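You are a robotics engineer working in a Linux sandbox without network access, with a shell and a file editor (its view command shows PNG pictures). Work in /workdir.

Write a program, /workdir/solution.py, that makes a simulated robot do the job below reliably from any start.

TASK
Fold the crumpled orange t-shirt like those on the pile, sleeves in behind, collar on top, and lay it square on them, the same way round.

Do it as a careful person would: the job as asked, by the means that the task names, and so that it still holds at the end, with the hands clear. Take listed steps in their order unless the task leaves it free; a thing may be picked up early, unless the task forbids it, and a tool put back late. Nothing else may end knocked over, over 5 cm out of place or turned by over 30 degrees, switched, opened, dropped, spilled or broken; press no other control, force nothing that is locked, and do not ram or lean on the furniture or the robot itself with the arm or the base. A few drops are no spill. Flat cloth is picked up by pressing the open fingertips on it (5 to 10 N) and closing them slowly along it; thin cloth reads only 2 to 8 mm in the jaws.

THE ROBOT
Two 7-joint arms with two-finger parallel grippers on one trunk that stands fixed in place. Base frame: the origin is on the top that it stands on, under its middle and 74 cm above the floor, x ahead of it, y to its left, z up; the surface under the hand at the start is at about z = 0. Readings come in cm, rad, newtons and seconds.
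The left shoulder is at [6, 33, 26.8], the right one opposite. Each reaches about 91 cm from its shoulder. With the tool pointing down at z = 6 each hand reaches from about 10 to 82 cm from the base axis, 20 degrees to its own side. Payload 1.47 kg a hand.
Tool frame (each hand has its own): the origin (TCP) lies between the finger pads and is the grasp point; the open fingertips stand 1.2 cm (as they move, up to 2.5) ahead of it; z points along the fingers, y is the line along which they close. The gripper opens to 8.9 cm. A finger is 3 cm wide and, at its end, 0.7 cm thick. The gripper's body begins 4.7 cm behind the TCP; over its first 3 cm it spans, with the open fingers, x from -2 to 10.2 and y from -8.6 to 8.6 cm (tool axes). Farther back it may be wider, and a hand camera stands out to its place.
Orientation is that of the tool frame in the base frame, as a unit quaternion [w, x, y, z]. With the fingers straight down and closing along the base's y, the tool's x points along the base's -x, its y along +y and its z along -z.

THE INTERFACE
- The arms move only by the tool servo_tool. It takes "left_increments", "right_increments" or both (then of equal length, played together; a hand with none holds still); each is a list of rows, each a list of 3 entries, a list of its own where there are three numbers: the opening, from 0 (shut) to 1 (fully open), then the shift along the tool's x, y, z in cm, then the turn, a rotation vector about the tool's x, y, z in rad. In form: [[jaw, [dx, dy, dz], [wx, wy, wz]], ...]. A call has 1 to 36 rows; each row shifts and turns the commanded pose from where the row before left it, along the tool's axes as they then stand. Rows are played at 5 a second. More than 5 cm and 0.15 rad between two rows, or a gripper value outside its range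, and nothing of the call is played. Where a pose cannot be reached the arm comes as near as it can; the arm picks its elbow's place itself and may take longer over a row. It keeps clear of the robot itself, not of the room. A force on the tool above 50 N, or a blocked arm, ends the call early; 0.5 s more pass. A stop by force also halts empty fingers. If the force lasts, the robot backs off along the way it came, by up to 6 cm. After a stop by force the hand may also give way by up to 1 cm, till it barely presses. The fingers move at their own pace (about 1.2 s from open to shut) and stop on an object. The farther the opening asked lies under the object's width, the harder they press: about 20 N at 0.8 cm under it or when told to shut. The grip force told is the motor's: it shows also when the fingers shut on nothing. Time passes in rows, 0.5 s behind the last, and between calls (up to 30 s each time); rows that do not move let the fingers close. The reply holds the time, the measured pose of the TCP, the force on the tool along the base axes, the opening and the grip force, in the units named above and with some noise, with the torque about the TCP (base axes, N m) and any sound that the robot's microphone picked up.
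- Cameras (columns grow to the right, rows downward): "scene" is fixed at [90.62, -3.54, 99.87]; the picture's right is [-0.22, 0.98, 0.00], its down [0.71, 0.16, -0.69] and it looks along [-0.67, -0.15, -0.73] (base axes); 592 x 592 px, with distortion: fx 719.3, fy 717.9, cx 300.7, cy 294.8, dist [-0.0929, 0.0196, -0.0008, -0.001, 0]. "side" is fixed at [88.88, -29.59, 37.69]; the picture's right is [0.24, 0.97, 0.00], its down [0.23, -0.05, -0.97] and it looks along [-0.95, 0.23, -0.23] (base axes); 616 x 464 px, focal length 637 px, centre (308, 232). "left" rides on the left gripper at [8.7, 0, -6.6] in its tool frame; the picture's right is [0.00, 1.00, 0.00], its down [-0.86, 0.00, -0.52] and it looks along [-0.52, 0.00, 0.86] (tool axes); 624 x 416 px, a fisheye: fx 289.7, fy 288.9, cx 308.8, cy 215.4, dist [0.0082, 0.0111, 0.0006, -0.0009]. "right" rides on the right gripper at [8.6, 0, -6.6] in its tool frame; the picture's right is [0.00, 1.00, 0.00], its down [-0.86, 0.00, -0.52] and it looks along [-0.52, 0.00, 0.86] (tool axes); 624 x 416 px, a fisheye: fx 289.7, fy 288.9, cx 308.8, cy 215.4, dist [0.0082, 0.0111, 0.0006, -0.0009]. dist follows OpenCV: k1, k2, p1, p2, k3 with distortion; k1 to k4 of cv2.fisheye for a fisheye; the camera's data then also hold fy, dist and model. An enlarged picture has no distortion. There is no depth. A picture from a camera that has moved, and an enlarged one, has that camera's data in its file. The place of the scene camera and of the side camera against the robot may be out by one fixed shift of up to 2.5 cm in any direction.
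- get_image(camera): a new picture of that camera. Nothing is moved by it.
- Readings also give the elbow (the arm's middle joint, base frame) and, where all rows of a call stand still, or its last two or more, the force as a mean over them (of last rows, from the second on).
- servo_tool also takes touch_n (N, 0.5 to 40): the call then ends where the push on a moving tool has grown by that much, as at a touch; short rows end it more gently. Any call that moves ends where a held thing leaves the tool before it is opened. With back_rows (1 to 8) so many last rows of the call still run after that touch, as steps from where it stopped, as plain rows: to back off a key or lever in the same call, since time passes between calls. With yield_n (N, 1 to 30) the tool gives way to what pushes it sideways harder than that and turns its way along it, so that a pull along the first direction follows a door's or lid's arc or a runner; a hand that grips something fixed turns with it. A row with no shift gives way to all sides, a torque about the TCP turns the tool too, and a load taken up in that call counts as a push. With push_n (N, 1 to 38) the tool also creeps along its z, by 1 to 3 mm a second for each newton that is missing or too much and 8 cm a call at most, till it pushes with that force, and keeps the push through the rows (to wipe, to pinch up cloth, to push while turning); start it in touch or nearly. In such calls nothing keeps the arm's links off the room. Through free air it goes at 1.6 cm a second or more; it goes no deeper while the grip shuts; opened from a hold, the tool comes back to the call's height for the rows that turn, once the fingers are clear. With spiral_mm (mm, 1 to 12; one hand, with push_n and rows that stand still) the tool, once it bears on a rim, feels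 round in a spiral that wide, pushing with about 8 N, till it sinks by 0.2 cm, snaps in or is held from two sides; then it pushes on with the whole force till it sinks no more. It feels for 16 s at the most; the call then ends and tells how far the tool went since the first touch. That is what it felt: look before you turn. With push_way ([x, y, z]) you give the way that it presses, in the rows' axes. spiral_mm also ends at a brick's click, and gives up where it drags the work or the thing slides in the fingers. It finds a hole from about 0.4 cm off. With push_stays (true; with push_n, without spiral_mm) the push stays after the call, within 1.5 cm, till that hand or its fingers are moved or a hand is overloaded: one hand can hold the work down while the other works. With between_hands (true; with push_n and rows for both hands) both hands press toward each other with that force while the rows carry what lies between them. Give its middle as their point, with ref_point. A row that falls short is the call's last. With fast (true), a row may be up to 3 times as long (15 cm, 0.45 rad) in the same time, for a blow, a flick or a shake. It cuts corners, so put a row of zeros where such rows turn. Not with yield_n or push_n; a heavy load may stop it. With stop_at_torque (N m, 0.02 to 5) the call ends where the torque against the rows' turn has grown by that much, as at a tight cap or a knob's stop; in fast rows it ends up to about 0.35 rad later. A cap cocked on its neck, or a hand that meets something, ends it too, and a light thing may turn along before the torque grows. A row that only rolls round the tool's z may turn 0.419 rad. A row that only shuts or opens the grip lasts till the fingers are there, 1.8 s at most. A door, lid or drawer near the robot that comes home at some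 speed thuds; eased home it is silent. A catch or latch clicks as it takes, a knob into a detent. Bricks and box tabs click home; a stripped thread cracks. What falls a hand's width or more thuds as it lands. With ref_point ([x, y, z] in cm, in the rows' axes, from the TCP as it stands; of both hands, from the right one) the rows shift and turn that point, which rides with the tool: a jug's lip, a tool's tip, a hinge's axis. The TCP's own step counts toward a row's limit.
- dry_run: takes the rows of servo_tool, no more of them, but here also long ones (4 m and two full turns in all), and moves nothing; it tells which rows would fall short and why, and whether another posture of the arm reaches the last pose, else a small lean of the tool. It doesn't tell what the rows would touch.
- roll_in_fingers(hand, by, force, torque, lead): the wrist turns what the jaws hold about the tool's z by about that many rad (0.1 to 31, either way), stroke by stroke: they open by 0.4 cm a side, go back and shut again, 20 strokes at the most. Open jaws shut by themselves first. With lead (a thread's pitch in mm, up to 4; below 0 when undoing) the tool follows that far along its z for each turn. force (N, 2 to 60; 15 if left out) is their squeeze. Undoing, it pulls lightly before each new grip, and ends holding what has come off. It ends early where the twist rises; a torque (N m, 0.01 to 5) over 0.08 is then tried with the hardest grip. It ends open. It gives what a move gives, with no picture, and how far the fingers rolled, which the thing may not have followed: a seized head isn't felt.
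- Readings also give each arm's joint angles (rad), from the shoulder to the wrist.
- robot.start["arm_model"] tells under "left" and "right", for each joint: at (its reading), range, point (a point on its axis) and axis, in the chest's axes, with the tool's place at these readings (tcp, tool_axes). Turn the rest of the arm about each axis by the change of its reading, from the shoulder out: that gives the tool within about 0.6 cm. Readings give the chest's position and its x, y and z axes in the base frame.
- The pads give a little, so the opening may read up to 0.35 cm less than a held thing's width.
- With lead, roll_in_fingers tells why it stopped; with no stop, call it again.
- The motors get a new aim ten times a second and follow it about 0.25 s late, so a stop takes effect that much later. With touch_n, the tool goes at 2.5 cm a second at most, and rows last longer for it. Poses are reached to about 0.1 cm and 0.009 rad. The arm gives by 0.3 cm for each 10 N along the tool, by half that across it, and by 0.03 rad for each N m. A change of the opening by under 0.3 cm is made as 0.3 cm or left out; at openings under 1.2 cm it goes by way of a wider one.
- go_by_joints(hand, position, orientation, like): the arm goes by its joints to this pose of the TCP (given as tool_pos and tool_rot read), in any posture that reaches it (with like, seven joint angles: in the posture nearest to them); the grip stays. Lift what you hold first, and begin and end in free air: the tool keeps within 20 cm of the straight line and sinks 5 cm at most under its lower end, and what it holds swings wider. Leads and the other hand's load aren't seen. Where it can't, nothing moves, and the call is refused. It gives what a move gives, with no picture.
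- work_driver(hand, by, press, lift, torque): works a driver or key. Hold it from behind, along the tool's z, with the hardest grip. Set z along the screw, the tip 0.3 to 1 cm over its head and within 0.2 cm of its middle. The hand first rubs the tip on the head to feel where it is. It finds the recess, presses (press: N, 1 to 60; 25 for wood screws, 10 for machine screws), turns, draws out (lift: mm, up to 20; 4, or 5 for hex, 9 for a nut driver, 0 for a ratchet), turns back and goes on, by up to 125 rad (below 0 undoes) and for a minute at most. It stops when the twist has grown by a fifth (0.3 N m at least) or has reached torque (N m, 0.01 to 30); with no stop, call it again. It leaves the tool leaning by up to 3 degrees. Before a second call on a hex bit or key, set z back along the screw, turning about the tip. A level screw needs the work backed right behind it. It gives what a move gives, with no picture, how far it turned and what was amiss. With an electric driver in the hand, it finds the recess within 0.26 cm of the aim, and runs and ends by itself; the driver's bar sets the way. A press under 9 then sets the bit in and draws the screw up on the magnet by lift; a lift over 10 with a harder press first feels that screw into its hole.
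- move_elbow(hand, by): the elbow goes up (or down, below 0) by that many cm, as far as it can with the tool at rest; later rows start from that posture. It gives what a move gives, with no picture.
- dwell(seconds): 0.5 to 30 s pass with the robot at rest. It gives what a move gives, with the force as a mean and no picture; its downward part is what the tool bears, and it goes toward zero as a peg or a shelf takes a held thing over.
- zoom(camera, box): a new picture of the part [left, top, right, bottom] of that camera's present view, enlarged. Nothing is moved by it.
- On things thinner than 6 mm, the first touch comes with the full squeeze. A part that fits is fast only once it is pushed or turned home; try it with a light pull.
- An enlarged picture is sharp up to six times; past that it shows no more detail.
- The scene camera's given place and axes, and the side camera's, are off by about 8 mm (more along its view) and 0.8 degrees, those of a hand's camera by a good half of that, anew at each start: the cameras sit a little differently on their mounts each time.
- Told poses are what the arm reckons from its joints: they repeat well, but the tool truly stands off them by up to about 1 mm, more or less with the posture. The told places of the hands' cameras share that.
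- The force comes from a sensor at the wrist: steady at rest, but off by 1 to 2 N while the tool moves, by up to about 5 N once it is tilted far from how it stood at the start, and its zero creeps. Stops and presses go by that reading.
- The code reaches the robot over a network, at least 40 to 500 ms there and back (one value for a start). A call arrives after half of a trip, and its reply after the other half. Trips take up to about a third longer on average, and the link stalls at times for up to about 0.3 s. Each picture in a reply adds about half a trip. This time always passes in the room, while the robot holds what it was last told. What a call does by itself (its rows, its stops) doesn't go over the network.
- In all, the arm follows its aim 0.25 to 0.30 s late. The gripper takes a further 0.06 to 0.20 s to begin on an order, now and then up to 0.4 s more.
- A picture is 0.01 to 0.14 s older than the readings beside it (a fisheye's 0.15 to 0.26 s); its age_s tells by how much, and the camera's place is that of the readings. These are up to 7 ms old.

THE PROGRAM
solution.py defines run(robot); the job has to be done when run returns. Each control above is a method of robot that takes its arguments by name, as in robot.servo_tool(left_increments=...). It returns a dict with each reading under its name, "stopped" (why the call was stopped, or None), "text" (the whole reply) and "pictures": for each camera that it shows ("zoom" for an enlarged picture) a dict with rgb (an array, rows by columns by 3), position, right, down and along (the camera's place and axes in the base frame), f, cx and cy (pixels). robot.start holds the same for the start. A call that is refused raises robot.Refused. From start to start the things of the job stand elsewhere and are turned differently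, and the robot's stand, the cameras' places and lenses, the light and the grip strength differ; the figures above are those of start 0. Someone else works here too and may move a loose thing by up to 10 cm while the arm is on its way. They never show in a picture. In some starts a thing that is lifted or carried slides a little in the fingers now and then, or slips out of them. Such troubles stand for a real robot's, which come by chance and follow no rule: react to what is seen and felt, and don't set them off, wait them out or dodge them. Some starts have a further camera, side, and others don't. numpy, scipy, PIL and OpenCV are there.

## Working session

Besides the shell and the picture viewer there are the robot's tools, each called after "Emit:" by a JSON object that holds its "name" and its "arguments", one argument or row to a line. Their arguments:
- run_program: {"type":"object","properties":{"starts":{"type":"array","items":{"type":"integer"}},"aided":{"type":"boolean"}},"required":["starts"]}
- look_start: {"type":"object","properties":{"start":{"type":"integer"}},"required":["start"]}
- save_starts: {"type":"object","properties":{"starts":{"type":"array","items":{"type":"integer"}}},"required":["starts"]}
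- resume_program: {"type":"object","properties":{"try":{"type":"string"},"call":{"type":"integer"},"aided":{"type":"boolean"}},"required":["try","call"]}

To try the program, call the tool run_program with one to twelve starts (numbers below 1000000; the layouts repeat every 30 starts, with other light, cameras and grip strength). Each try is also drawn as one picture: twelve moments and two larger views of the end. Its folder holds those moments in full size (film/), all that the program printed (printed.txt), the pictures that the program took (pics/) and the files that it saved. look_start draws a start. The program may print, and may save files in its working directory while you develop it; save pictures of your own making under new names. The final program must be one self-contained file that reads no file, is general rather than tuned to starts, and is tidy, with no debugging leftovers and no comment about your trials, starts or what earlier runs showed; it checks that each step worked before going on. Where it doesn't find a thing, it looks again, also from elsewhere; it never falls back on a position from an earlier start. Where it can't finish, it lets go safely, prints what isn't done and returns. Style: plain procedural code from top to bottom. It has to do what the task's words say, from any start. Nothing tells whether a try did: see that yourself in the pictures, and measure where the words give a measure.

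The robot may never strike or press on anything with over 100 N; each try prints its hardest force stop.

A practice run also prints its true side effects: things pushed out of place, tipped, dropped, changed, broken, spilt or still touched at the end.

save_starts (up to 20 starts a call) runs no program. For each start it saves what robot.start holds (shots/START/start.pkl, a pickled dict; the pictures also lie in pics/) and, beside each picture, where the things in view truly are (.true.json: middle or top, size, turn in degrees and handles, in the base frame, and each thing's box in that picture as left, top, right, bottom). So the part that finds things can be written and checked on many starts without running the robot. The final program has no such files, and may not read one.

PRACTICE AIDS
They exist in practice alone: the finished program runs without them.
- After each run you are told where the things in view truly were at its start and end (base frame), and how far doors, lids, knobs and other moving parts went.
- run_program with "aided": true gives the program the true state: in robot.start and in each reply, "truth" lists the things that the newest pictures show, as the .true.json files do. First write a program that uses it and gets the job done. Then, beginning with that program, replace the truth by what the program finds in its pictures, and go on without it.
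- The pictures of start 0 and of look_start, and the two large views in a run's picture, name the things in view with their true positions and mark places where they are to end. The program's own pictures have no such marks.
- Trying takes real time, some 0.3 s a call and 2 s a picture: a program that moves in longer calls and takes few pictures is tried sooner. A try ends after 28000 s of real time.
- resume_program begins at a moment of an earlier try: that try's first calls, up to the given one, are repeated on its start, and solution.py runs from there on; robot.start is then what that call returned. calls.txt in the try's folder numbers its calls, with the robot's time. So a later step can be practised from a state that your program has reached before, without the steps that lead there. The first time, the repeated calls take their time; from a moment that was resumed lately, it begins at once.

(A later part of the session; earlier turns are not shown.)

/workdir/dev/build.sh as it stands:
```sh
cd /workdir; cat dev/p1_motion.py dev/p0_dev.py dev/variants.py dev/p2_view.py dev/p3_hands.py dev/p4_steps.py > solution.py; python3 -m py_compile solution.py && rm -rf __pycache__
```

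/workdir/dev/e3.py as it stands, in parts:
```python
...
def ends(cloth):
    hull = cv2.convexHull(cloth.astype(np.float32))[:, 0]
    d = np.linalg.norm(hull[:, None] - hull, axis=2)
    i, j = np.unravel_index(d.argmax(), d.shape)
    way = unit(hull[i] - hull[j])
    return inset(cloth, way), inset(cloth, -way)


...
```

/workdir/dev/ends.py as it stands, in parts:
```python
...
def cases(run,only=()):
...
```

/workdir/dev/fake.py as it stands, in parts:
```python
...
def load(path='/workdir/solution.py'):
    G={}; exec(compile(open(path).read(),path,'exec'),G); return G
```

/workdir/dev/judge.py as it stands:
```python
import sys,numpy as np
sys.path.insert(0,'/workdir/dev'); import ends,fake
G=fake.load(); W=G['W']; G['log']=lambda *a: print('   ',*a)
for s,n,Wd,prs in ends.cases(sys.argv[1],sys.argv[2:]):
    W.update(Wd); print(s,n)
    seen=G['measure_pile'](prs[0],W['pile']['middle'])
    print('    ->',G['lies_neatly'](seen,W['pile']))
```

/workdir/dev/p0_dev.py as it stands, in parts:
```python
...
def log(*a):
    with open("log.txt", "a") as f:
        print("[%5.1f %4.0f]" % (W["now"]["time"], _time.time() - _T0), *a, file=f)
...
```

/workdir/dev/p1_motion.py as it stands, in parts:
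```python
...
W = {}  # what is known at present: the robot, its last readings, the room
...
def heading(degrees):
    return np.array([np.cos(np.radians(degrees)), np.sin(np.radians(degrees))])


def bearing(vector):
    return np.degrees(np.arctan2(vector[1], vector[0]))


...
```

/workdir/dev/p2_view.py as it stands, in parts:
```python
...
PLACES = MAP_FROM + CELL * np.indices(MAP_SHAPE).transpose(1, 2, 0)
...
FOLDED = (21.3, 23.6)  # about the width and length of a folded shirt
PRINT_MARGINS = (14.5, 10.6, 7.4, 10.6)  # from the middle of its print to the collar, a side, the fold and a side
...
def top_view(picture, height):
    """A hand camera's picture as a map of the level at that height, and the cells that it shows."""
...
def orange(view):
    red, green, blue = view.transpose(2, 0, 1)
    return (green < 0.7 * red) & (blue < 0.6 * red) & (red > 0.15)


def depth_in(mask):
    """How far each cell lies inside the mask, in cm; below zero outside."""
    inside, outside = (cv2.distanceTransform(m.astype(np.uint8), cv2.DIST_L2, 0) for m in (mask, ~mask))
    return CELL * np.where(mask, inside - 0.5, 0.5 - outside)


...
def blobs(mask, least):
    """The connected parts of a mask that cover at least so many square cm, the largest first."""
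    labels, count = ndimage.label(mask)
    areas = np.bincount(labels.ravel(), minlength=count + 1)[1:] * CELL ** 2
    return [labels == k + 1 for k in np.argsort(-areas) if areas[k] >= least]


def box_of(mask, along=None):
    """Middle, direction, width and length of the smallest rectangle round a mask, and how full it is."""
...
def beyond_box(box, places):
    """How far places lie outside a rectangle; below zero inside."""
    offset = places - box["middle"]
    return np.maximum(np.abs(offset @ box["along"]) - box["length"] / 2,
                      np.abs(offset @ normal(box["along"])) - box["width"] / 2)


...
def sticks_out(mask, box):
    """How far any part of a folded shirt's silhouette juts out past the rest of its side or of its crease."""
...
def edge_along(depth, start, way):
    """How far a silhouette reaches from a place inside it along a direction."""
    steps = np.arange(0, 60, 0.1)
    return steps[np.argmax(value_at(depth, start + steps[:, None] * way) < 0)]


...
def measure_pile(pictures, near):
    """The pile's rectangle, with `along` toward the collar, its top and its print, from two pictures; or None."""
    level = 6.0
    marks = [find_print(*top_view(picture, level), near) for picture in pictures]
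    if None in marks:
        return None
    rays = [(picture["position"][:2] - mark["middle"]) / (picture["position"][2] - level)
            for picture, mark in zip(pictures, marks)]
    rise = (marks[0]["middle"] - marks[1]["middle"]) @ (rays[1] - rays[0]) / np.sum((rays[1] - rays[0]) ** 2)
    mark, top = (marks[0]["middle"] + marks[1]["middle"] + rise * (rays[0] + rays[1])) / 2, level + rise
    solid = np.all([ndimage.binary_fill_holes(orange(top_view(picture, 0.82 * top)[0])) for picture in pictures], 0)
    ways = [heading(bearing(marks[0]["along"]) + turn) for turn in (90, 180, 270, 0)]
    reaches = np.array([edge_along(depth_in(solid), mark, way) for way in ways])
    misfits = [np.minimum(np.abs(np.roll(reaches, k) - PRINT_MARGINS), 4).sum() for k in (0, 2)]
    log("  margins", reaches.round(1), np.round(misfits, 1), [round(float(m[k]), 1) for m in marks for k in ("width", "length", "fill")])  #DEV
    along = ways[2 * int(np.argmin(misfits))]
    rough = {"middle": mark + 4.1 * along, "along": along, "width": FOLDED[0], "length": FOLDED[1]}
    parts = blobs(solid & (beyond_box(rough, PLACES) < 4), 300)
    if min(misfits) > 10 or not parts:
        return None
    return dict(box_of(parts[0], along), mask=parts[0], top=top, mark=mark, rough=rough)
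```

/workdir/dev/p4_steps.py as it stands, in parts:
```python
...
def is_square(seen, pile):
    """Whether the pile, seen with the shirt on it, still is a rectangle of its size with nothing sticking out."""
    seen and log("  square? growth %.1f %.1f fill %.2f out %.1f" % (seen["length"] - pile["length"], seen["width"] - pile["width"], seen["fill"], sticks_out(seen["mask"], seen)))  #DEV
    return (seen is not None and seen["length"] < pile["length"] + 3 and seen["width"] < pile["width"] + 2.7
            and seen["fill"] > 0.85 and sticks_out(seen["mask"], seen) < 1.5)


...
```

View /workdir/dev/a.png

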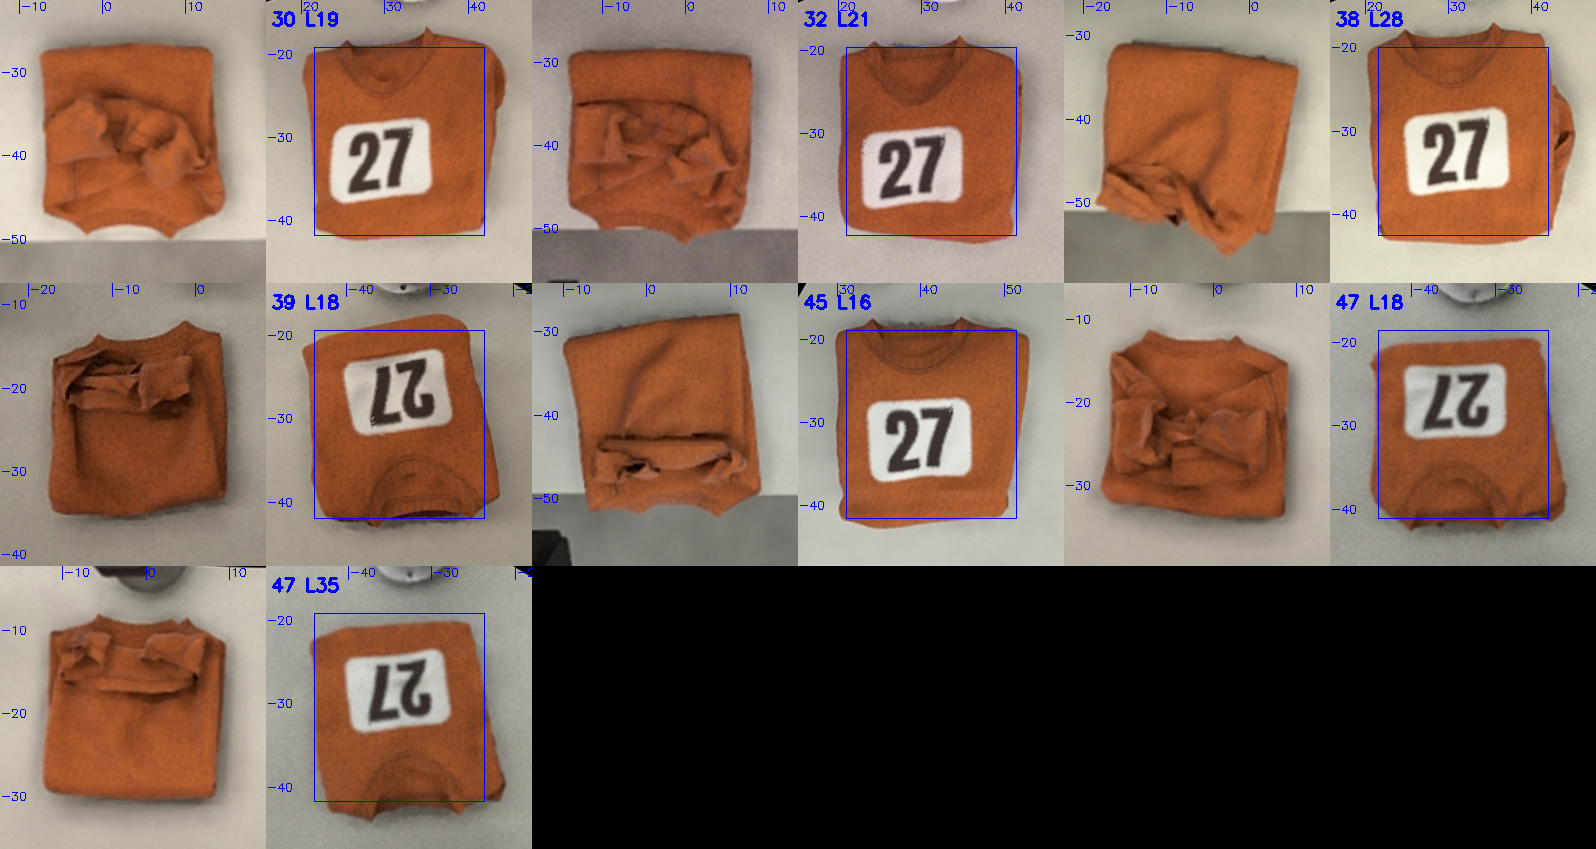

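```bash
cd /workdir && cat > dev/j2.py <<'E'
import sys,numpy as np
sys.path.insert(0,'/workdir/dev'); import ends,fake
from scipy import ndimage
G=fake.load(); W=G['W']; G['log']=lambda *a: None
for s,n,Wd,prs in ends.cases(sys.argv[1],sys.argv[2:]):
    W.update(Wd)
    seen=G['measure_pile'](prs[0],W['pile']['middle'])
    if not seen: print(s,n,None); continue
    out=[]
    for lev in (2,4,0.82*seen['top']):
        ms=[ndimage.binary_fill_holes(G['orange'](G['top_view'](p,lev)[0])) for p in prs[0]]
        row=[]
        for m in ms+[ms[0]&ms[1]]:
            part=G['blobs'](m&(G['beyond_box'](seen['rough'],G['PLACES'])<9),300)[0]
            row.append(round(float(G['sticks_out'](part,G['box_of'](part,seen['along']))),1))
            row.append(round(float(G['sticks_out'](part,seen)),1))
        out.append(row)
    print(s,n,out,[p['position'].round().tolist() for p in prs[0]])
E
python3 dev/j2.py 043; cat dev/p3_hands.py
```

```text
30 19 [[2.2, 2.2, 2.5, 2.7, 2.3, 2.2], [2.5, 2.4, 2.5, 2.5, 2.3, 2.2], [1.7, 1.9, 2.3, 2.4, 2.0, 2.1]] [[28.0, 37.0, 48.0], [34.0, 27.0, 48.0]]
32 21 [[0.6, 0.8, 1.0, 1.0, 0.5, 0.6], [0.8, 0.9, 1.0, 1.0, 0.5, 0.5], [0.8, 0.8, 0.8, 1.0, 1.0, 1.0]] [[28.0, 37.0, 48.0], [34.0, 27.0, 48.0]]
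35 32 [[1.2, 1.2, 0.8, 0.7, 0.7, 0.7], [0.9, 1.0, 0.7, 0.7, 0.6, 0.7], [0.9, 1.0, 0.7, 0.7, 0.8, 0.8]] [[30.0, -28.0, 48.0], [24.0, -39.0, 48.0]]
38 28 [[2.3, 2.3, 1.5, 1.5, 2.3, 2.2], [2.3, 2.4, 1.4, 1.5, 1.8, 1.8], [2.0, 2.3, 1.4, 1.4, 1.3, 1.3]] [[29.0, 37.0, 48.0], [34.0, 27.0, 48.0]]
39 18 [[1.2, 1.6, 0.8, 1.5, 0.8, 1.5], [1.2, 1.4, 0.8, 1.5, 0.8, 1.4], [1.2, 1.3, 0.9, 1.5, 1.3, 1.3]] [[34.0, -28.0, 48.0], [28.0, -39.0, 48.0]]
41 23 [[1.9, 2.1, 2.6, 2.3, 1.7, 2.0], [1.9, 1.9, 2.2, 2.3, 1.7, 1.9], [2.0, 1.9, 2.1, 2.1, 1.9, 1.9]] [[34.0, -29.0, 48.0], [28.0, -39.0, 48.0]]
41 43 [[0.9, 0.6, 0.5, 0.4, 0.5, 0.5], [0.8, 0.7, 0.4, 0.4, 0.6, 0.5], [0.7, 0.7, 0.4, 0.4, 0.6, 0.6]] [[33.0, -29.0, 48.0], [28.0, -39.0, 48.0]]
43 21 [[1.2, 1.1, 1.5, 1.3, 1.2, 1.1], [1.3, 1.3, 1.2, 1.1, 1.5, 1.3], [1.3, 1.3, 1.2, 1.1, 1.3, 1.3]] [[26.0, 46.0, 48.0], [36.0, 40.0, 48.0]]
45 16 [[1.2, 1.2, 1.5, 1.2, 1.5, 1.2], [1.5, 1.5, 1.5, 1.2, 1.5, 1.4], [1.2, 1.2, 1.2, 1.2, 1.2, 1.2]] [[25.0, 45.0, 48.0], [35.0, 39.0, 48.0]]
46 32 [[0.6, 0.6, 0.7, 0.6, 0.6, 0.6], [0.5, 0.6, 0.5, 0.6, 0.4, 0.5], [0.4, 0.5, 0.6, 0.6, 0.6, 0.6]] [[26.0, 45.0, 48.0], [37.0, 39.0, 48.0]]
47 18 [[1.3, 1.4, 1.5, 1.2, 1.8, 1.3], [1.2, 1.2, 1.5, 1.3, 1.5, 1.3], [1.1, 1.1, 1.2, 1.1, 1.1, 1.1]] [[33.0, -29.0, 48.0], [27.0, -39.0, 48.0]]
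47 35 [[1.6, 1.7, 1.6, 1.5, 1.6, 1.7], [1.5, 1.5, 1.6, 1.6, 1.5, 1.5], [1.5, 1.5, 1.4, 1.4, 1.5, 1.5]] [[34.0, -29.0, 48.0], [28.0, -39.0, 48.0]]
49 23 [[0.6, 0.6, 0.7, 0.7, 0.6, 0.6], [0.5, 0.6, 0.6, 0.6, 0.5, 0.6], [0.6, 0.6, 0.6, 0.6, 0.6, 0.6]] [[34.0, -28.0, 48.0], [28.0, -39.0, 48.0]]


LOOK = {"left": np.array([36, 15, 43.5, 0, 16, 0, 1.0]), "right": np.array([36, -15, 43.5, 360, 16, 0, 1.0])}
PARK = {"left": np.array([36, 42, 34, 20, 0, 0, 1.0]), "right": np.array([36, -42, 34, 340, 0, 0, 1.0])}
LOOK_POSTURE = [0.45, -0.1, 0, 1.45, 0.1, 2.0, -2.66]
RELEASE = 0.45  # how far the jaws open to let go of cloth
LEAN_CHANGES = np.mgrid[-50:51:5, -50:51:5].reshape(2, -1).T
# How far the entries of a route's corner may be changed to make room.
FIXED, LEANING, FREE = (0,) * 7, (0, 0, 0, 0, 15, 15, 0), (8, 8, 4, 50, 25, 25, 0)


def upward(leans):
    """The direction from the fingertips to the wrist."""
    angles = np.radians(np.linalg.norm(leans, axis=-1, keepdims=True))
    return np.concatenate([np.radians(leans) * np.sinc(angles / np.pi), np.cos(angles)], -1)


def easy_lean(hand, tips, lean):
    """The lean nearest to the wanted one that keeps the wrist within reach and off foot, mast and board."""
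    leans = np.asarray(lean, float) + LEAN_CHANGES
    wrists = tips + 28.5 * upward(leans)
    reach = wrists - W["arm"][hand]["points"][0]
    strains = [25 - np.hypot(reach[:, 0], reach[:, 1]), np.linalg.norm(reach, axis=1) - 67,
               13 - np.hypot(wrists[:, 0] + 3, wrists[:, 1]), wrists[:, 0] + 10 - W["walls"][1],
               np.linalg.norm(leans, axis=1) - 55]
    return leans[np.argmin(np.linalg.norm(LEAN_CHANGES, axis=1) + 20 * np.maximum(strains, 0).sum(0))]


def raised(pose, by):
    return changed(pose, z=pose[2] + by)


def grip_at(edge, inward, opening, height=0.0, margin=0.5):
    """A pinch across an edge: the outer finger comes down just inside it, the inner one stays put in closing."""
    return {"start": edge + (margin + opening / 2) * inward, "end": edge + (margin + opening) * inward,
            "way": inward, "opening": opening, "height": height, "tilt": np.zeros(2)}


def scoop_at(edge, inward, opening, height, slant, steepest=25):
    """A grip on the edge of a stack of layers: the inner finger comes down on it, the outer one on the table."""
    grip = grip_at(edge, inward, opening, height, -0.6 - abs(slant) / 40)
    grip = swivelled(dict(grip, end=grip["end"] - 0.6 * inward), slant)
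    return dict(grip, tilt=-min(10 + 15 * height, steepest) * grip["way"], steepest=steepest)


def grip_round(place, way, opening):
    """A pinch that closes evenly on a place."""
    return {"start": place, "end": place, "way": way, "opening": opening, "height": 0.3, "tilt": np.zeros(2)}


def swivelled(grip, angle):
    """The same pinch with its closing direction turned."""
    way = heading(bearing(grip["way"]) + angle)
    return dict(grip, way=way, end=grip["start"] + np.linalg.norm(grip["end"] - grip["start"]) * way)


def station_poses(hand, stations, yaw):
    """Poses with shut jaws for stations [x, y, z, turn from the yaw, wanted lean x, lean y]."""
    return [np.r_[s[:3], yaw + s[3], easy_lean(hand, s[:3], s[4:]), 0] for s in np.array(stations, float)]


def grip_routes(hand, grip, stations):
    """Ways to come down on a grip, shut the jaws and take the cloth through the stations."""
    carried, options = np.array(station_poses(hand, stations, 0)), []
    for yaw in (bearing(grip["way"]) - 90) % 180 + np.array([-180, 0, 180, 360]):
        if abs(yaw - bearing(grip["start"] - foot(hand)) - 180) > 200:
            continue
        tilt = np.zeros((2, 4 + len(carried), 7))
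        tilt[0, 1:4, 4:6], tilt[1, 4:, 3] = 10 * heading(yaw), carried[:, 3] / 20
        ways = np.concatenate([leeway(FREE, LEANING, FIXED, FIXED, *[LEANING] * len(carried)), tilt])
        lean = easy_lean(hand, np.r_[grip["start"], 0], grip["tilt"]) @ heading(yaw) * heading(yaw)
        down = np.r_[grip["start"], grip["height"] + 0.8, yaw, lean, grip["opening"] / FULL_OPENING]
        over, shut = raised(down, 9), changed(down, xy=grip["end"], lean=lean + grip["tilt"], jaw=0)
        between = (pose_of(hand) + over) / 2
        for cost, via in ((0, between), (0.1, changed(between, xy=(36, 22 * SIDE[hand]), z=32, yaw=yaw, lean=0))):
            options.append((np.vstack([via, over, down, shut, carried + [0, 0, 0, yaw, 0, 0, 0]]), ways,
                            cost + lean @ lean / 600))
    return options


def aside_routes(hand, count):
    """Ways for a hand that has nothing to do: staying where it is, or going out of the way."""
    return [([pose] * count, leeway(*[FIXED] * count), cost) for pose, cost in ((pose_of(hand), 0), (PARK[hand], 0.1))]


def plan(grips, stations, cost=0.0):
    """The best routes for the hands that have a grip; a hand with none keeps out of the way."""
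    count = 4 + len(next(iter(stations.values())))
    chosen = choose({hand: grip_routes(hand, grips[hand], stations[hand]) if hand in grips
                     else aside_routes(hand, count) for hand in HANDS})
    log("  plan %s room %.1f cost %.1f" % (list(grips), chosen["room"], chosen["cost"] + cost), chosen["explain"], "tilts", [int(np.hypot(*chosen["routes"][h][2, 4:6])) for h in grips])  #DEV
    return dict(chosen, grips=grips, cost=chosen["cost"] + cost)


def best_plan(tries):
    """The cheapest plan that leaves room, out of tries (cost, grips, stations), or None. Missed grips cost extra."""
    best = None
    tries = [(cost + 3 * sum(hand in grips and np.linalg.norm(grips[hand]["start"] - place) < 3
                             for hand, place in W["missed"]), grips, stations) for cost, grips, stations in tries]
    for cost, grips, stations in sorted(tries, key=lambda each: each[0])[:20]:
        if best and best["cost"] < cost + 1.5:
            break
        chosen = plan(grips, stations, cost)
        if chosen["room"] > 0.3 and (best is None or chosen["cost"] < best["cost"]):
            best = chosen
    return best


def plan_on(stations):
    """Routes that take the hands, as they stand, through further stations."""
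    chosen = choose({hand: [(station_poses(hand, stations[hand], pose_of(hand)[3]),
                             leeway(*[LEANING] * len(stations[hand])), 0)] for hand in HANDS})
    log("  plan on %.1f" % chosen["room"], chosen["explain"])  #DEV
    return chosen


def holding(hand):
    return W["jaw"][hand] < 0.05 and W["now"][hand + "_finger_gap"] > 0.13


def come_down(routes, hands):
    """Sets the open fingertips just over the cloth. False if they don't get there."""
    corner = {hand: 1.5 * np.sin(np.radians(np.hypot(*routes[hand][2, 4:6]))) for hand in hands}
    return (move({hand: routes[hand][:2] for hand in HANDS}, step=9, turn=16, fast=True) and
            move({hand: [raised(routes[hand][2], corner[hand] + by) for by in (1.5, 0)] for hand in hands}, step=4))


def closing_poses(hand, route):
    """Poses that close the jaws along the cloth from where they press on it."""
    down = pose_of(hand)
    shares = np.linspace(0, 1 - 1.4 / FULL_OPENING / route[2][6], 4)[1:]
    shift = np.r_[(route[3] - route[2])[:2], 0, 0, 0, 0, -down[6]]
    return [down + share * shift + [0.01 * k, 0, 0, 0, 0, 0, 0] for k, share in enumerate(np.r_[shares, 1, 1, 1], 1)]


def scooping_poses(hand, grip):
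    """Poses that keep the inner finger on a stack of layers while the outer one gathers them from the table up."""
    down, poses = pose_of(hand), []
    stack = max(down[2] - 1.5 * np.sin(np.radians(np.hypot(*down[4:6]))) - 0.1, 0)
    for opening in np.r_[np.linspace(grip["opening"], 1.6, 5), 0, 0, 0]:
        span = max(opening, 1.2)
        tilt = np.arcsin(min(stack / (span + 0.7), np.sin(np.radians(grip["steepest"]))))
        inward = (grip["opening"] - span * np.cos(tilt)) / 2
        poses.append(np.r_[down[:2] + inward * grip["way"], down[2] - span / 2 * np.sin(tilt), down[3],
                           down[4:6] - np.degrees(tilt) * grip["way"], opening / FULL_OPENING])
    return poses


def pinch(chosen):
    """Presses the open fingertips on the cloth and closes them along it. True if all the hands have cloth."""
    routes, hands = chosen["routes"], list(chosen["grips"])
    W["slipped"], stacked = False, chosen["grips"][hands[0]]["tilt"].any()
    if come_down(routes, hands):
        move({hand: pose_of(hand) for hand in hands}, rows=7 if stacked or routes[hands[0]][2, 2] > 3 else 3, push_n=7)
        if stacked:
            move({hand: scooping_poses(hand, chosen["grips"][hand]) for hand in hands})
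        else:
            move({hand: closing_poses(hand, routes[hand]) for hand in hands}, push_n=7)
    empty = [(hand, chosen["grips"][hand]["start"]) for hand in hands if not holding(hand)]
    W["missed"] = W["missed"] + empty if empty else []
    return not empty


def carry(chosen, first=0, last=None, **pace):
    """Takes the cloth through some of the plan's stations, with the leans set anew for the arms' present postures.

    False if the robot stopped short, or if the lift has left the arms in postures with no room to go on."""
    ahead = {hand: route[4 + first:] for hand, route in chosen["routes"].items()}
    anew = choose({hand: [(route, leeway(*[LEANING if hand in chosen["grips"] else FIXED] * len(route)), 0)]
                   for hand, route in ahead.items()})
    log("  plan carry %.1f" % anew["room"], anew["explain"])  #DEV
    if first and anew["room"] < -3:
        return False
    for hand in HANDS:
        ahead[hand][:] = anew["routes"][hand]
    return move({hand: chosen["routes"][hand][4:][first:last] for hand in chosen["grips"]}, **pace)


def let_go(wipes, rise=0.0):
    """Opens the jaws of some hands and lifts them off the cloth, each stroking its edge flat along a vector."""
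    options, steps = {}, ((0.2, 0), (0.45, 0), (0.7, 0.1), (0.9, 0.5), (1, 1.8), (1, 4.5), (1, 8))
    for hand in HANDS:
        here = changed(pose_of(hand), jaw=max(W["jaw"][hand], RELEASE))
        route = [here + np.r_[share * np.asarray(wipes.get(hand, (0, 0))), up + min(2 * share, 1) * rise, 0, 0, 0, 0]
                 for share, up in steps]
        ways = np.zeros((4, len(steps), 7))
        ways[0, :, 0] = ways[1, :, 1] = [0, 0, 0, 0.3, 1, 2, 3]
        ways[2, :, 4] = ways[3, :, 5] = [0, 1, 2, 4, 7, 10, 15]
        options[hand] = [(route, ways, 0)] if hand in wipes else aside_routes(hand, len(steps))[:1]
    chosen = choose(options)
    log("  plan release %.1f" % chosen["room"], chosen["explain"])  #DEV
    move({hand: chosen["routes"][hand] for hand in wipes})


def go_look():
    """Brings both hands to where their cameras overlook the table."""
    for _ in range(3):
        options = {}
        for hand in HANDS:
            here, goal, side = pose_of(hand), LOOK[hand], SIDE[hand]
            middle = (here + goal) / 2
            firsts = [changed((3 * here + goal) / 4, z=max(here[2], 18)), changed(here, xy=(36, 20 * side), z=24, lean=0),
                      changed(here, xy=(30, 52 * side), z=26, lean=0)]
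            seconds = [middle, changed(middle, xy=(36, 20 * side), z=32), changed(goal, xy=(36, 35 * side), z=30)]
            options[hand] = [([a, b, goal], leeway(FREE, FREE, FIXED), 0.1 * (i + j))
                             for i, a in enumerate(firsts) for j, b in enumerate(seconds)]
        chosen = choose(options)
        log("  back %.1f" % chosen["room"], chosen["explain"])  #DEV
        legs = 3 if chosen["room"] > 0 else 1
        if move({hand: chosen["routes"][hand][:legs] for hand in HANDS}, step=9, turn=18, fast=True) and legs == 3:
            break
    for hand in HANDS:
        if abs(joints(hand)[2]) > 0.25 or np.linalg.norm(pose_of(hand) - LOOK[hand]) > 6:
            turn = orientation(LOOK[hand])[0]
            try:
                W["now"] = W["robot"].go_by_joints(
                    hand=hand, position=(LOOK[hand][:3] - turn.apply(FINGERTIPS)).tolist(),
                    orientation=np.roll(turn.as_quat(), 1).tolist(), like=LOOK_POSTURE)
            except W["robot"].Refused:
                pass


def look():
    go_look()
    return [take_picture(hand) for hand in HANDS]


def look_down_on(place):
    """Two pictures from above a place, taken by the nearer hand; None if it can't get there."""
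    hand, other = HANDS if place[1] > 0 else HANDS[::-1]
    options = []
    for yaw in range(-60, 421, 30):
        way = heading(yaw)
        a, b = (np.r_[place + 6 * way + k * normal(way), 37, yaw, 16 * way, 1] for k in (6, -6))
        via = changed((pose_of(hand) + a) / 2, xy=(36, 0.8 * place[1]))
        options.append(([via, a, b], leeway(FREE, FIXED, FIXED), abs(yaw - pose_of(hand)[3]) / 200))
    chosen = choose({hand: options, other: aside_routes(other, 3)})
    log("  pile look %.1f" % chosen["room"], chosen["explain"], chosen["routes"][hand][1].round())  #DEV
    pictures = []
    for legs in (slice(0, 2), slice(2, 3)):
        routes = {each: chosen["routes"][each][legs] for each in HANDS}
        if chosen["room"] < 0 or not move(routes, step=9, turn=18, fast=True):
            return None
        W["now"] = W["robot"].dwell(seconds=0.5)
        pictures.append(take_picture(hand))
    return pictures


def look_at_pile(near):
    """Measures the pile from above; None if none is seen near that place."""
    pictures = look_down_on(near)
    pile = pictures and measure_pile(pictures, near)
    log("pile", pile and {k: np.round(v, 2).tolist() for k, v in pile.items() if k not in ("rough", "mask")})  #DEV
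    pictures and keep("pile", show(top_view(pictures[0], pile["top"] if pile else 4)[0], near))  #DEV
    return pile
```

```bash
cd /workdir && python3 - <<'E'
import re
p='dev/p2_view.py'; s=open(p).read()
old=s[s.index("    solid = np.all([ndimage.binary_fill_holes(orange(top_view(picture, 0.82 * top)[0]))"):]
new='''    solid, base = (np.all([ndimage.binary_fill_holes(orange(top_view(picture, share * top)[0]))
                           for picture in pictures], 0) for share in (0.82, 0.3))
    ways = [heading(bearing(marks[0]["along"]) + turn) for turn in (90, 180, 270, 0)]
    reaches = np.array([edge_along(depth_in(solid), mark, way) for way in ways])
    misfits = [np.minimum(np.abs(np.roll(reaches, k) - PRINT_MARGINS), 4).sum() for k in (0, 2)]
    log("  margins", reaches.round(1), np.round(misfits, 1), [round(float(m[k]), 1) for m in marks for k in ("width", "length", "fill")])  #DEV
    along = ways[2 * int(np.argmin(misfits))]
    rough = {"middle": mark + 4.1 * along, "along": along, "width": FOLDED[0], "length": FOLDED[1]}
    upper, lower = (blobs(mask & (beyond_box(rough, PLACES) < 6), 300) for mask in (solid, base))
    if min(misfits) > 10 or not (upper and lower):
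        return None
    box = box_of(upper[0], along)
    return dict(box, top=top, mark=mark, rough=rough, juts=max(sticks_out(part[0], box) for part in (upper, lower)))
'''
s=s.replace(old,new); open(p,'w').write(s)
p='dev/p4_steps.py'; s=open(p).read()
s=s.replace('seen["fill"], sticks_out(seen["mask"], seen)))  #DEV','seen["fill"], seen["juts"]))  #DEV')
s=s.replace('and seen["fill"] > 0.85 and sticks_out(seen["mask"], seen) < 1.5)','and seen["fill"] > 0.85 and seen["juts"] < 1.6)')
open(p,'w').write(s)
E
grep -n '"mask"' dev/p3_hands.py dev/p4_steps.py dev/p0_dev.py | cut -c1-170; sh dev/build.sh; python3 dev/judge.py 043 | grep -v margins; d=$(ls -d runs/043*start35); grep -v "plan\|back " $d/log.txt | tail -22 | cut -c1-260
```

```text
dev/p3_hands.py:253:    log("pile", pile and {k: np.round(v, 2).tolist() for k, v in pile.items() if k not in ("rough", "mask")})  #DEV
dev/p4_steps.py:293:    drawn = box_of(cloth["mask"])["length"] > (44 if W["lifts"] < 2 else 32)
dev/p4_steps.py:326:    points = PLACES[cloth["mask"]]
dev/p4_steps.py:526:    return cloth is not None and put_on_pile(cloth, box_of(cloth["mask"], W["shirt"]["along"]))
dev/p4_steps.py:567:    log("  packet? out %.1f" % sticks_out(cloth["mask"], box))  #DEV
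dev/p4_steps.py:569:            and sticks_out(cloth["mask"], box) < 1.4)
dev/p4_steps.py:581:    box = box_of(cloth["mask"], shirt["along"])
dev/p0_dev.py:40:    box = box_of(cloth["mask"]) if cloth else {}
30 19
      square? growth 1.1 3.3 fill 0.84 out 2.0
    -> False
32 21
      square? growth 0.8 0.8 fill 0.88 out 1.0
      neat? edges [0.5 0.5] mark [1.1 1.6] rise 4.1 turn 5
    -> True
35 32
      square? growth 0.2 0.1 fill 0.90 out 0.8
      neat? edges [0.6 0.6] mark [ 1.8 -1. ] rise 3.4 turn 2
    -> True
38 28
      square? growth 1.7 2.0 fill 0.87 out 2.1
    -> False
39 18
      square? growth 0.6 0.8 fill 0.86 out 1.4
      neat? edges [0.8 0.8] mark [ 0.4 -0.2] rise 3.7 turn 2
    -> True
41 23
      square? growth -0.5 1.2 fill 0.82 out 2.1
    -> False
41 43
      square? growth -0.3 -0.3 fill 0.91 out 0.6
      neat? edges [ 0.  -0.1] mark [ 1.9 -0.2] rise 3.9 turn 0
    -> True
43 21
      square? growth -0.1 1.4 fill 0.88 out 1.3
      neat? edges [1.1 2. ] mark [-1.7 -1.7] rise 3.8 turn 0
    -> False
45 16
      square? growth 1.0 2.2 fill 0.87 out 1.2
      neat? edges [0.5 1.2] mark [2.5 0.7] rise 3.4 turn 2
    -> True
46 32
      square? growth 1.0 0.5 fill 0.90 out 0.6
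      neat? edges [0.8 0.6] mark [ 0.2 -1.7] rise 3.2 turn 2
    -> True
47 18
      square? growth -0.3 2.4 fill 0.85 out 1.3
      neat? edges [1.1 1.3] mark [ 1.1 -1.3] rise 3.7 turn 7
    -> True
47 35
      square? growth 0.2 1.4 fill 0.87 out 1.7
    -> False
49 23
      square? growth 0.5 -0.5 fill 0.91 out 0.6
      neat? edges [0.4 0. ] mark [ 3.2 -0.3] rise 4.0 turn 6
    -> True
[737.4 5952]     r [26.9, -18.6, -0.1, 271.2, -0.5, 24.7] g7.60 F[-1.7, -0.4, 8.4] q[0.54, 0.02, 0.28, 2.72, -0.44, 0.77, -0.4]
[737.4 5952]     !! stopped in row 16 (right hand): the force on the tool changed by as much as was asked; the commanded pose now lies on the row's line, as far along as 
[743.0 6005]     r [27.3, -44.6, 0.4, 271.4, -1.0, 24.8] g8.39 F[-0.6, 3.4, 7.4] q[-0.12, -0.3, -0.2, 3.06, -1.18, 0.5, -0.82]
[744.1 6016]     r [27.2, -42.8, 5.9, 271.3, 0.8, 24.6] g7.96 F[-0.6, -0.2, 1.5] q[0.06, -0.62, -0.18, 3.07, -0.76, 0.82, -1.1]
[744.1 6016]     !! stopped in row 3 (right hand): the held thing left the tool; the commanded pose is now the measured one
[745.3 6018]     r [27.3, -42.6, 13.4, 271.4, 2.7, 24.0] g7.96 F[-0.8, -0.1, 1.9] q[0.15, -0.84, -0.15, 2.94, -0.58, 1.18, -1.28]
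[745.3 6018]   pile look 4.9 it0 bend 0.0  [ 34. -63.  37. 270.  -0. -16.   1.]
[747.2 6020]     l [36.0, 14.9, 43.5, -0.1, 15.9, -0.4] g8.89 F[-0.4, 0.4, -0.9] q[0.47, -0.09, -0.03, 1.45, 0.13, 2.04, -2.66] r [33.7, -62.8, 37.1, 269.8, 0.1, -15.6] g8.78 F[-0.4, -0.7, -0.5] q[0.28, -0.04, -1.19, 1.56, 0.14, 1.81, -2.45]
[749.8 6026]     l [36.0, 14.9, 43.5, 0.0, 16.0, -0.3] g8.89 F[0.2, 0.7, -1.1] q[0.47, -0.09, -0.03, 1.44, 0.13, 2.04, -2.66] r [21.7, -62.8, 36.9, 269.8, -0.4, -16.2] g8.78 F[0.5, -0.3, -0.5] q[0.13, -0.48, -0.97, 1.76, -0.19, 1.86, -2.35]
[751.0 6030] pile {'middle': [26.0, -55.53], 'along': [1.0, -0.04], 'width': 24.39, 'length': 23.55, 'fill': 0.87, 'top': 7.03, 'mark': [23.29, -56.53]}
[756.5 6038]     l [36.0, 14.9, 43.5, 0.0, 16.0, -0.3] g8.89 F[0.1, 0.5, -1.4] q[0.47, -0.09, -0.03, 1.45, 0.13, 2.04, -2.66] r [41.8, -56.6, 14.5, 1.3, 9.8, 0.5] g8.15 F[-0.5, 0.2, 0.1] q[-0.3, 0.05, -0.24, 2.13, -0.09, 1.1, 2.63]
[757.6 6039]     r [41.8, -56.7, 6.3, 1.4, 10.6, 0.0] g8.15 F[-0.5, -0.3, 0.4] q[-0.3, 0.21, -0.24, 2.21, -0.06, 0.89, 2.62]
[761.5 6045]     r [42.0, -56.7, -0.3, 1.3, 10.0, 0.2] g7.14 F[-0.2, -0.4, 5.0] q[-0.31, 0.36, -0.24, 2.24, -0.02, 0.7, 2.6]
[761.5 6045]     !! stopped in row 16 (right hand): the force on the tool changed by as much as was asked; the commanded pose now lies on the row's line, as far along as 
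[766.9 6095]     r [17.3, -57.1, -0.2, 1.2, 10.4, 0.2] g7.96 F[0.5, -0.6, 1.0] q[-0.55, -0.13, -0.54, 2.87, -0.48, 0.52, 2.47]
[768.5 6100]     r [19.3, -57.1, 12.8, 1.3, 10.4, 0.3] g7.96 F[-0.4, -0.1, 0.1] q[-0.53, -0.54, -0.4, 2.71, -0.39, 1.08, 2.46]
[768.5 6100]   pile look 5.0 it0 bend 0.0  [ 10. -50.  37.   0.  16.   0.   1.]
[770.8 6103]     l [36.0, 15.0, 43.5, 0.0, 16.0, -0.3] g8.89 F[0.3, 0.4, -1.0] q[0.47, -0.09, -0.03, 1.45, 0.13, 2.04, -2.66] r [10.1, -50.1, 37.0, 0.1, 15.6, -0.1] g8.66 F[-0.6, -0.3, -0.3] q[-0.4, -0.92, -0.25, 2.21, -0.38, 2.05, 2.47]
[773.5 6107]     l [36.0, 14.9, 43.5, 0.0, 16.0, -0.3] g8.89 F[0.3, 0.5, -1.0] q[0.47, -0.09, -0.03, 1.45, 0.13, 2.04, -2.66] r [9.9, -62.1, 37.0, 0.1, 16.0, -0.2] g8.66 F[-0.2, -0.1, 0.0] q[-0.35, -0.65, -0.52, 2.02, -0.52, 1.88, 2.27]
[774.8 6110] pile {'middle': [3.41, -57.69], 'along': [1.0, 0.09], 'width': 24.06, 'length': 23.58, 'fill': 0.88, 'top': 7.06, 'mark': [0.74, -59.06]}
[774.8 6110]   square? growth 0.2 3.1 fill 0.88 out 1.1
[780.2 6115]     l [35.9, 14.9, 43.5, -0.1, 16.4, -0.2] g8.89 F[0.3, 0.3, -1.0] q[0.47, -0.09, -0.03, 1.44, 0.13, 2.05, -2.66] r [36.2, -15.1, 43.6, 360.0, 16.1, -0.2] g8.66 F[-0.5, -0.3, 0.1] q[2.4, -0.86, -1.0, 1.39, -0.52, 2.22, -1.88]
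```

```bash
cd /workdir && python3 dev/ends.py 043 35 39 41 47 49
```

```text
(no output)
```

View /workdir/dev/a.png

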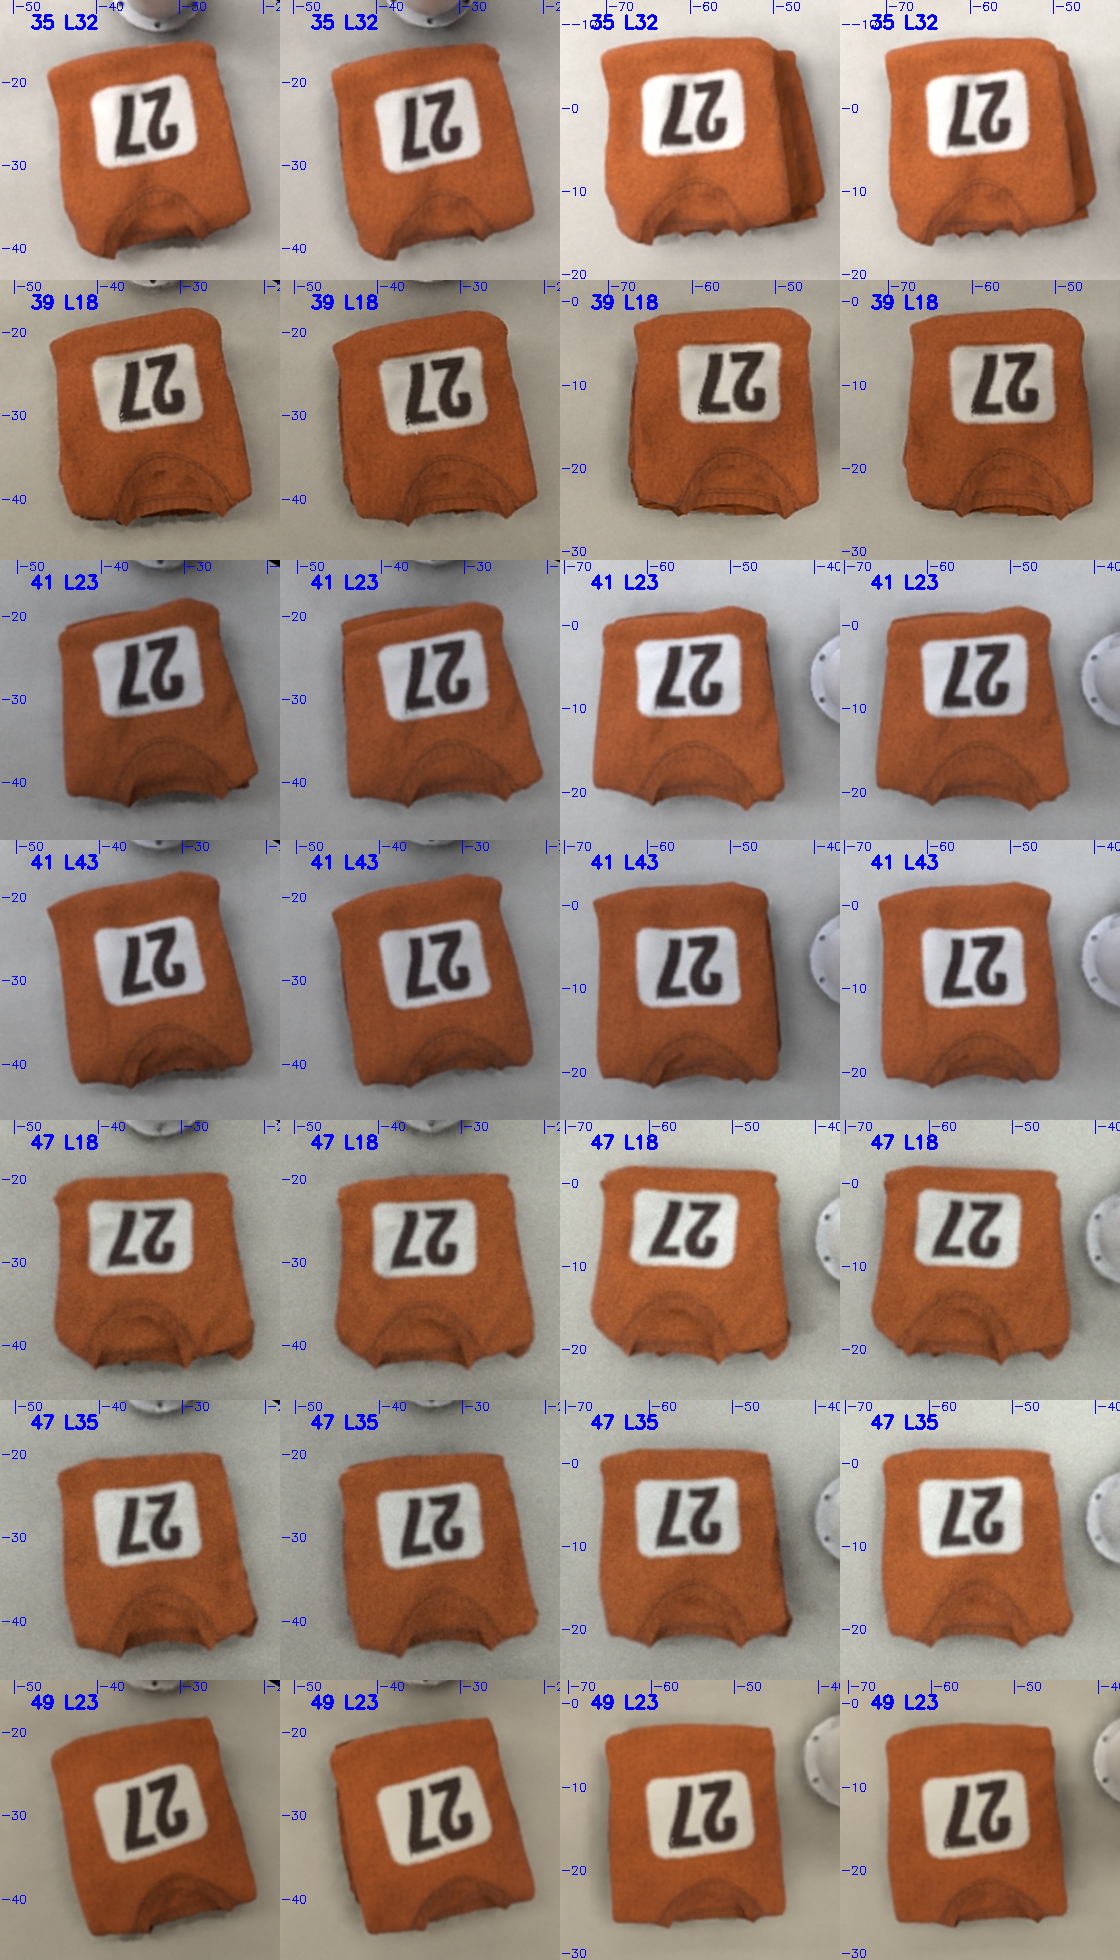

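```bash
cd /workdir && cat dev/t3.py; python3 dev/t3.py 5 4 6 19 2>&1 | cut -c1-200 | tail -50; for s in 39 41 47 49; do grep -h "plan slide" runs/043*start$s/log.txt | cut -c1-150; echo; done
```

```text
import sys,os,time,numpy as np
sys.path.insert(0,'/workdir/dev'); import synth
for name in sys.argv[1:]:
    G,W,r=synth.setup(name,quiet=True); print(name)
    G['log']=lambda *a: print('     ',*[str(x)[:150] for x in a]) if str(a[0]).startswith(('  place','  plan slide',"  plan ['left', ")) or (str(a[0]).startswith(('  plan rel','  plan carry')) and float(a[0].split()[-1])<1.5) else None
    path=G['long_path'](); al=G['collar_side']()*G['heading'](path[2][3]); o=np.array(path[2][:2])-3.0*al
    G['look_at_pile']=lambda near:dict(W['pile'])
    G['fetch_pile']()
    if W['slid_out']: G['note_things'](dict(W['pile'],middle=W['pile']['middle']-[1.3,0],along=G['heading'](10)),W['clutter'])
    for sl,dy in ((-2,3),(1.5,-3)):
        G['go_look'](); c=synth.shape(G,o+sl*al+[0,dy],al,1,1,22); r.q6=9; print('  ',G['put_on_pile'](c,G['box_of'](c['mask'],al)),c['middle'].round(),'q6 %.2f'%r.q6)
    if W['slid_out']: G['go_look'](); G['return_pile']()
Traceback (most recent call last):
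  File "/workdir/dev/t3.py", line 4, in <module>
    G,W,r=synth.setup(name,quiet=True); print(name)
          ~~~~~~~~~~~^^^^^^^^^^^^^^^^^
  File "/workdir/dev/synth.py", line 8, in setup
    G=fake.load(); W=G['W']; sid,end,board,pile,bk=LAY[name]
                                                   ~~~^^^^^^
KeyError: '5'
[351.8 2927]   plan slide 2.6 it0 bend 0.0  [ -2. -59.   0. 180. -12.   0.   1.]
[372.7 2959]   plan slide 4.6 it0 bend 0.0  [ 31. -72.   0.  90.  -0. -12.   1.]
[467.8 3410]   plan slide 2.7 it0 bend 0.0  [ 31. -19.   0. 270.   0.  12.   1.]
[490.1 3546]   plan slide 5.0 it0 bend 0.0  [ 46. -59.   0. 180.  12.  -0.   1.]

[349.2 3263]   plan slide 2.4 it5 bend 8.8  [ -7. -54.   0. 181. -11.  -0.   1.]
[369.7 3293]   plan slide 4.6 it0 bend 0.0  [ 32. -66.   0.  91.   0. -12.   1.]
[453.3 3724]   plan slide 2.8 it0 bend 0.0  [ 30. -19.   0. 271.  -0.  12.   1.]
[472.7 3809]   plan slide 2.4 it0 bend 0.0  [ 47. -55.   0.   1.  12.   0.   1.]
[820.9 6054]   plan slide 2.8 it0 bend 0.0  [ -6. -56.   0. 181. -12.  -0.   1.]
[840.3 6080]   plan slide 4.6 it0 bend 0.0  [ 32. -68.   0.  91.   0. -12.   1.]
[935.1 6366]   plan slide 2.8 it0 bend 0.0  [ 30. -19.   0. 271.  -0.  12.   1.]
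[954.2 6427]   plan slide 3.8 it0 bend 0.0  [ 45. -55.   0.   1.  12.   0.   1.]

[254.3 2377]   plan slide 2.7 it2 bend 1.5  [ -6. -54.   0. 181. -12.  -0.   1.]
[275.7 2408]   plan slide 4.5 it0 bend 0.0  [ 31. -67.   0.  91.   0. -12.   1.]
[352.6 2752]   plan slide 2.6 it0 bend 0.0  [ 30. -19.   0. 271.  -0.  12.   1.]
[371.4 2874]   plan slide 2.8 it0 bend 0.0  [ 46. -55.   0.   1.  12.   0.   1.]
[628.6 5053]   plan slide 2.8 it0 bend 0.0  [ -6. -57.   0. 181. -12.  -0.   1.]
[648.8 5086]   plan slide 4.6 it0 bend 0.0  [ 31. -70.   0.  91.   0. -12.   1.]
[722.4 5390]   plan slide 2.8 it0 bend 0.0  [ 30. -19.   0. 271.  -0.  12.   1.]
[741.5 5460]   plan slide 2.9 it1 bend 0.1  [ 47. -55.   0.   1.  11.   0.   1.]

[480.4 4474]   plan slide 2.3 it5 bend 7.8  [ -2. -55.   0. 181. -10.  -0.   1.]
[505.3 4516]   plan slide 4.6 it0 bend 0.0  [ 32. -67.   0.  91.   0. -12.   1.]
[603.8 5002]   plan slide 2.8 it0 bend 0.0  [ 30. -19.   0. 271.  -0.  12.   1.]
[627.2 5119]   plan slide 5.0 it0 bend 0.0  [ 46. -55.   0. 181.  12.   0.   1.]
```

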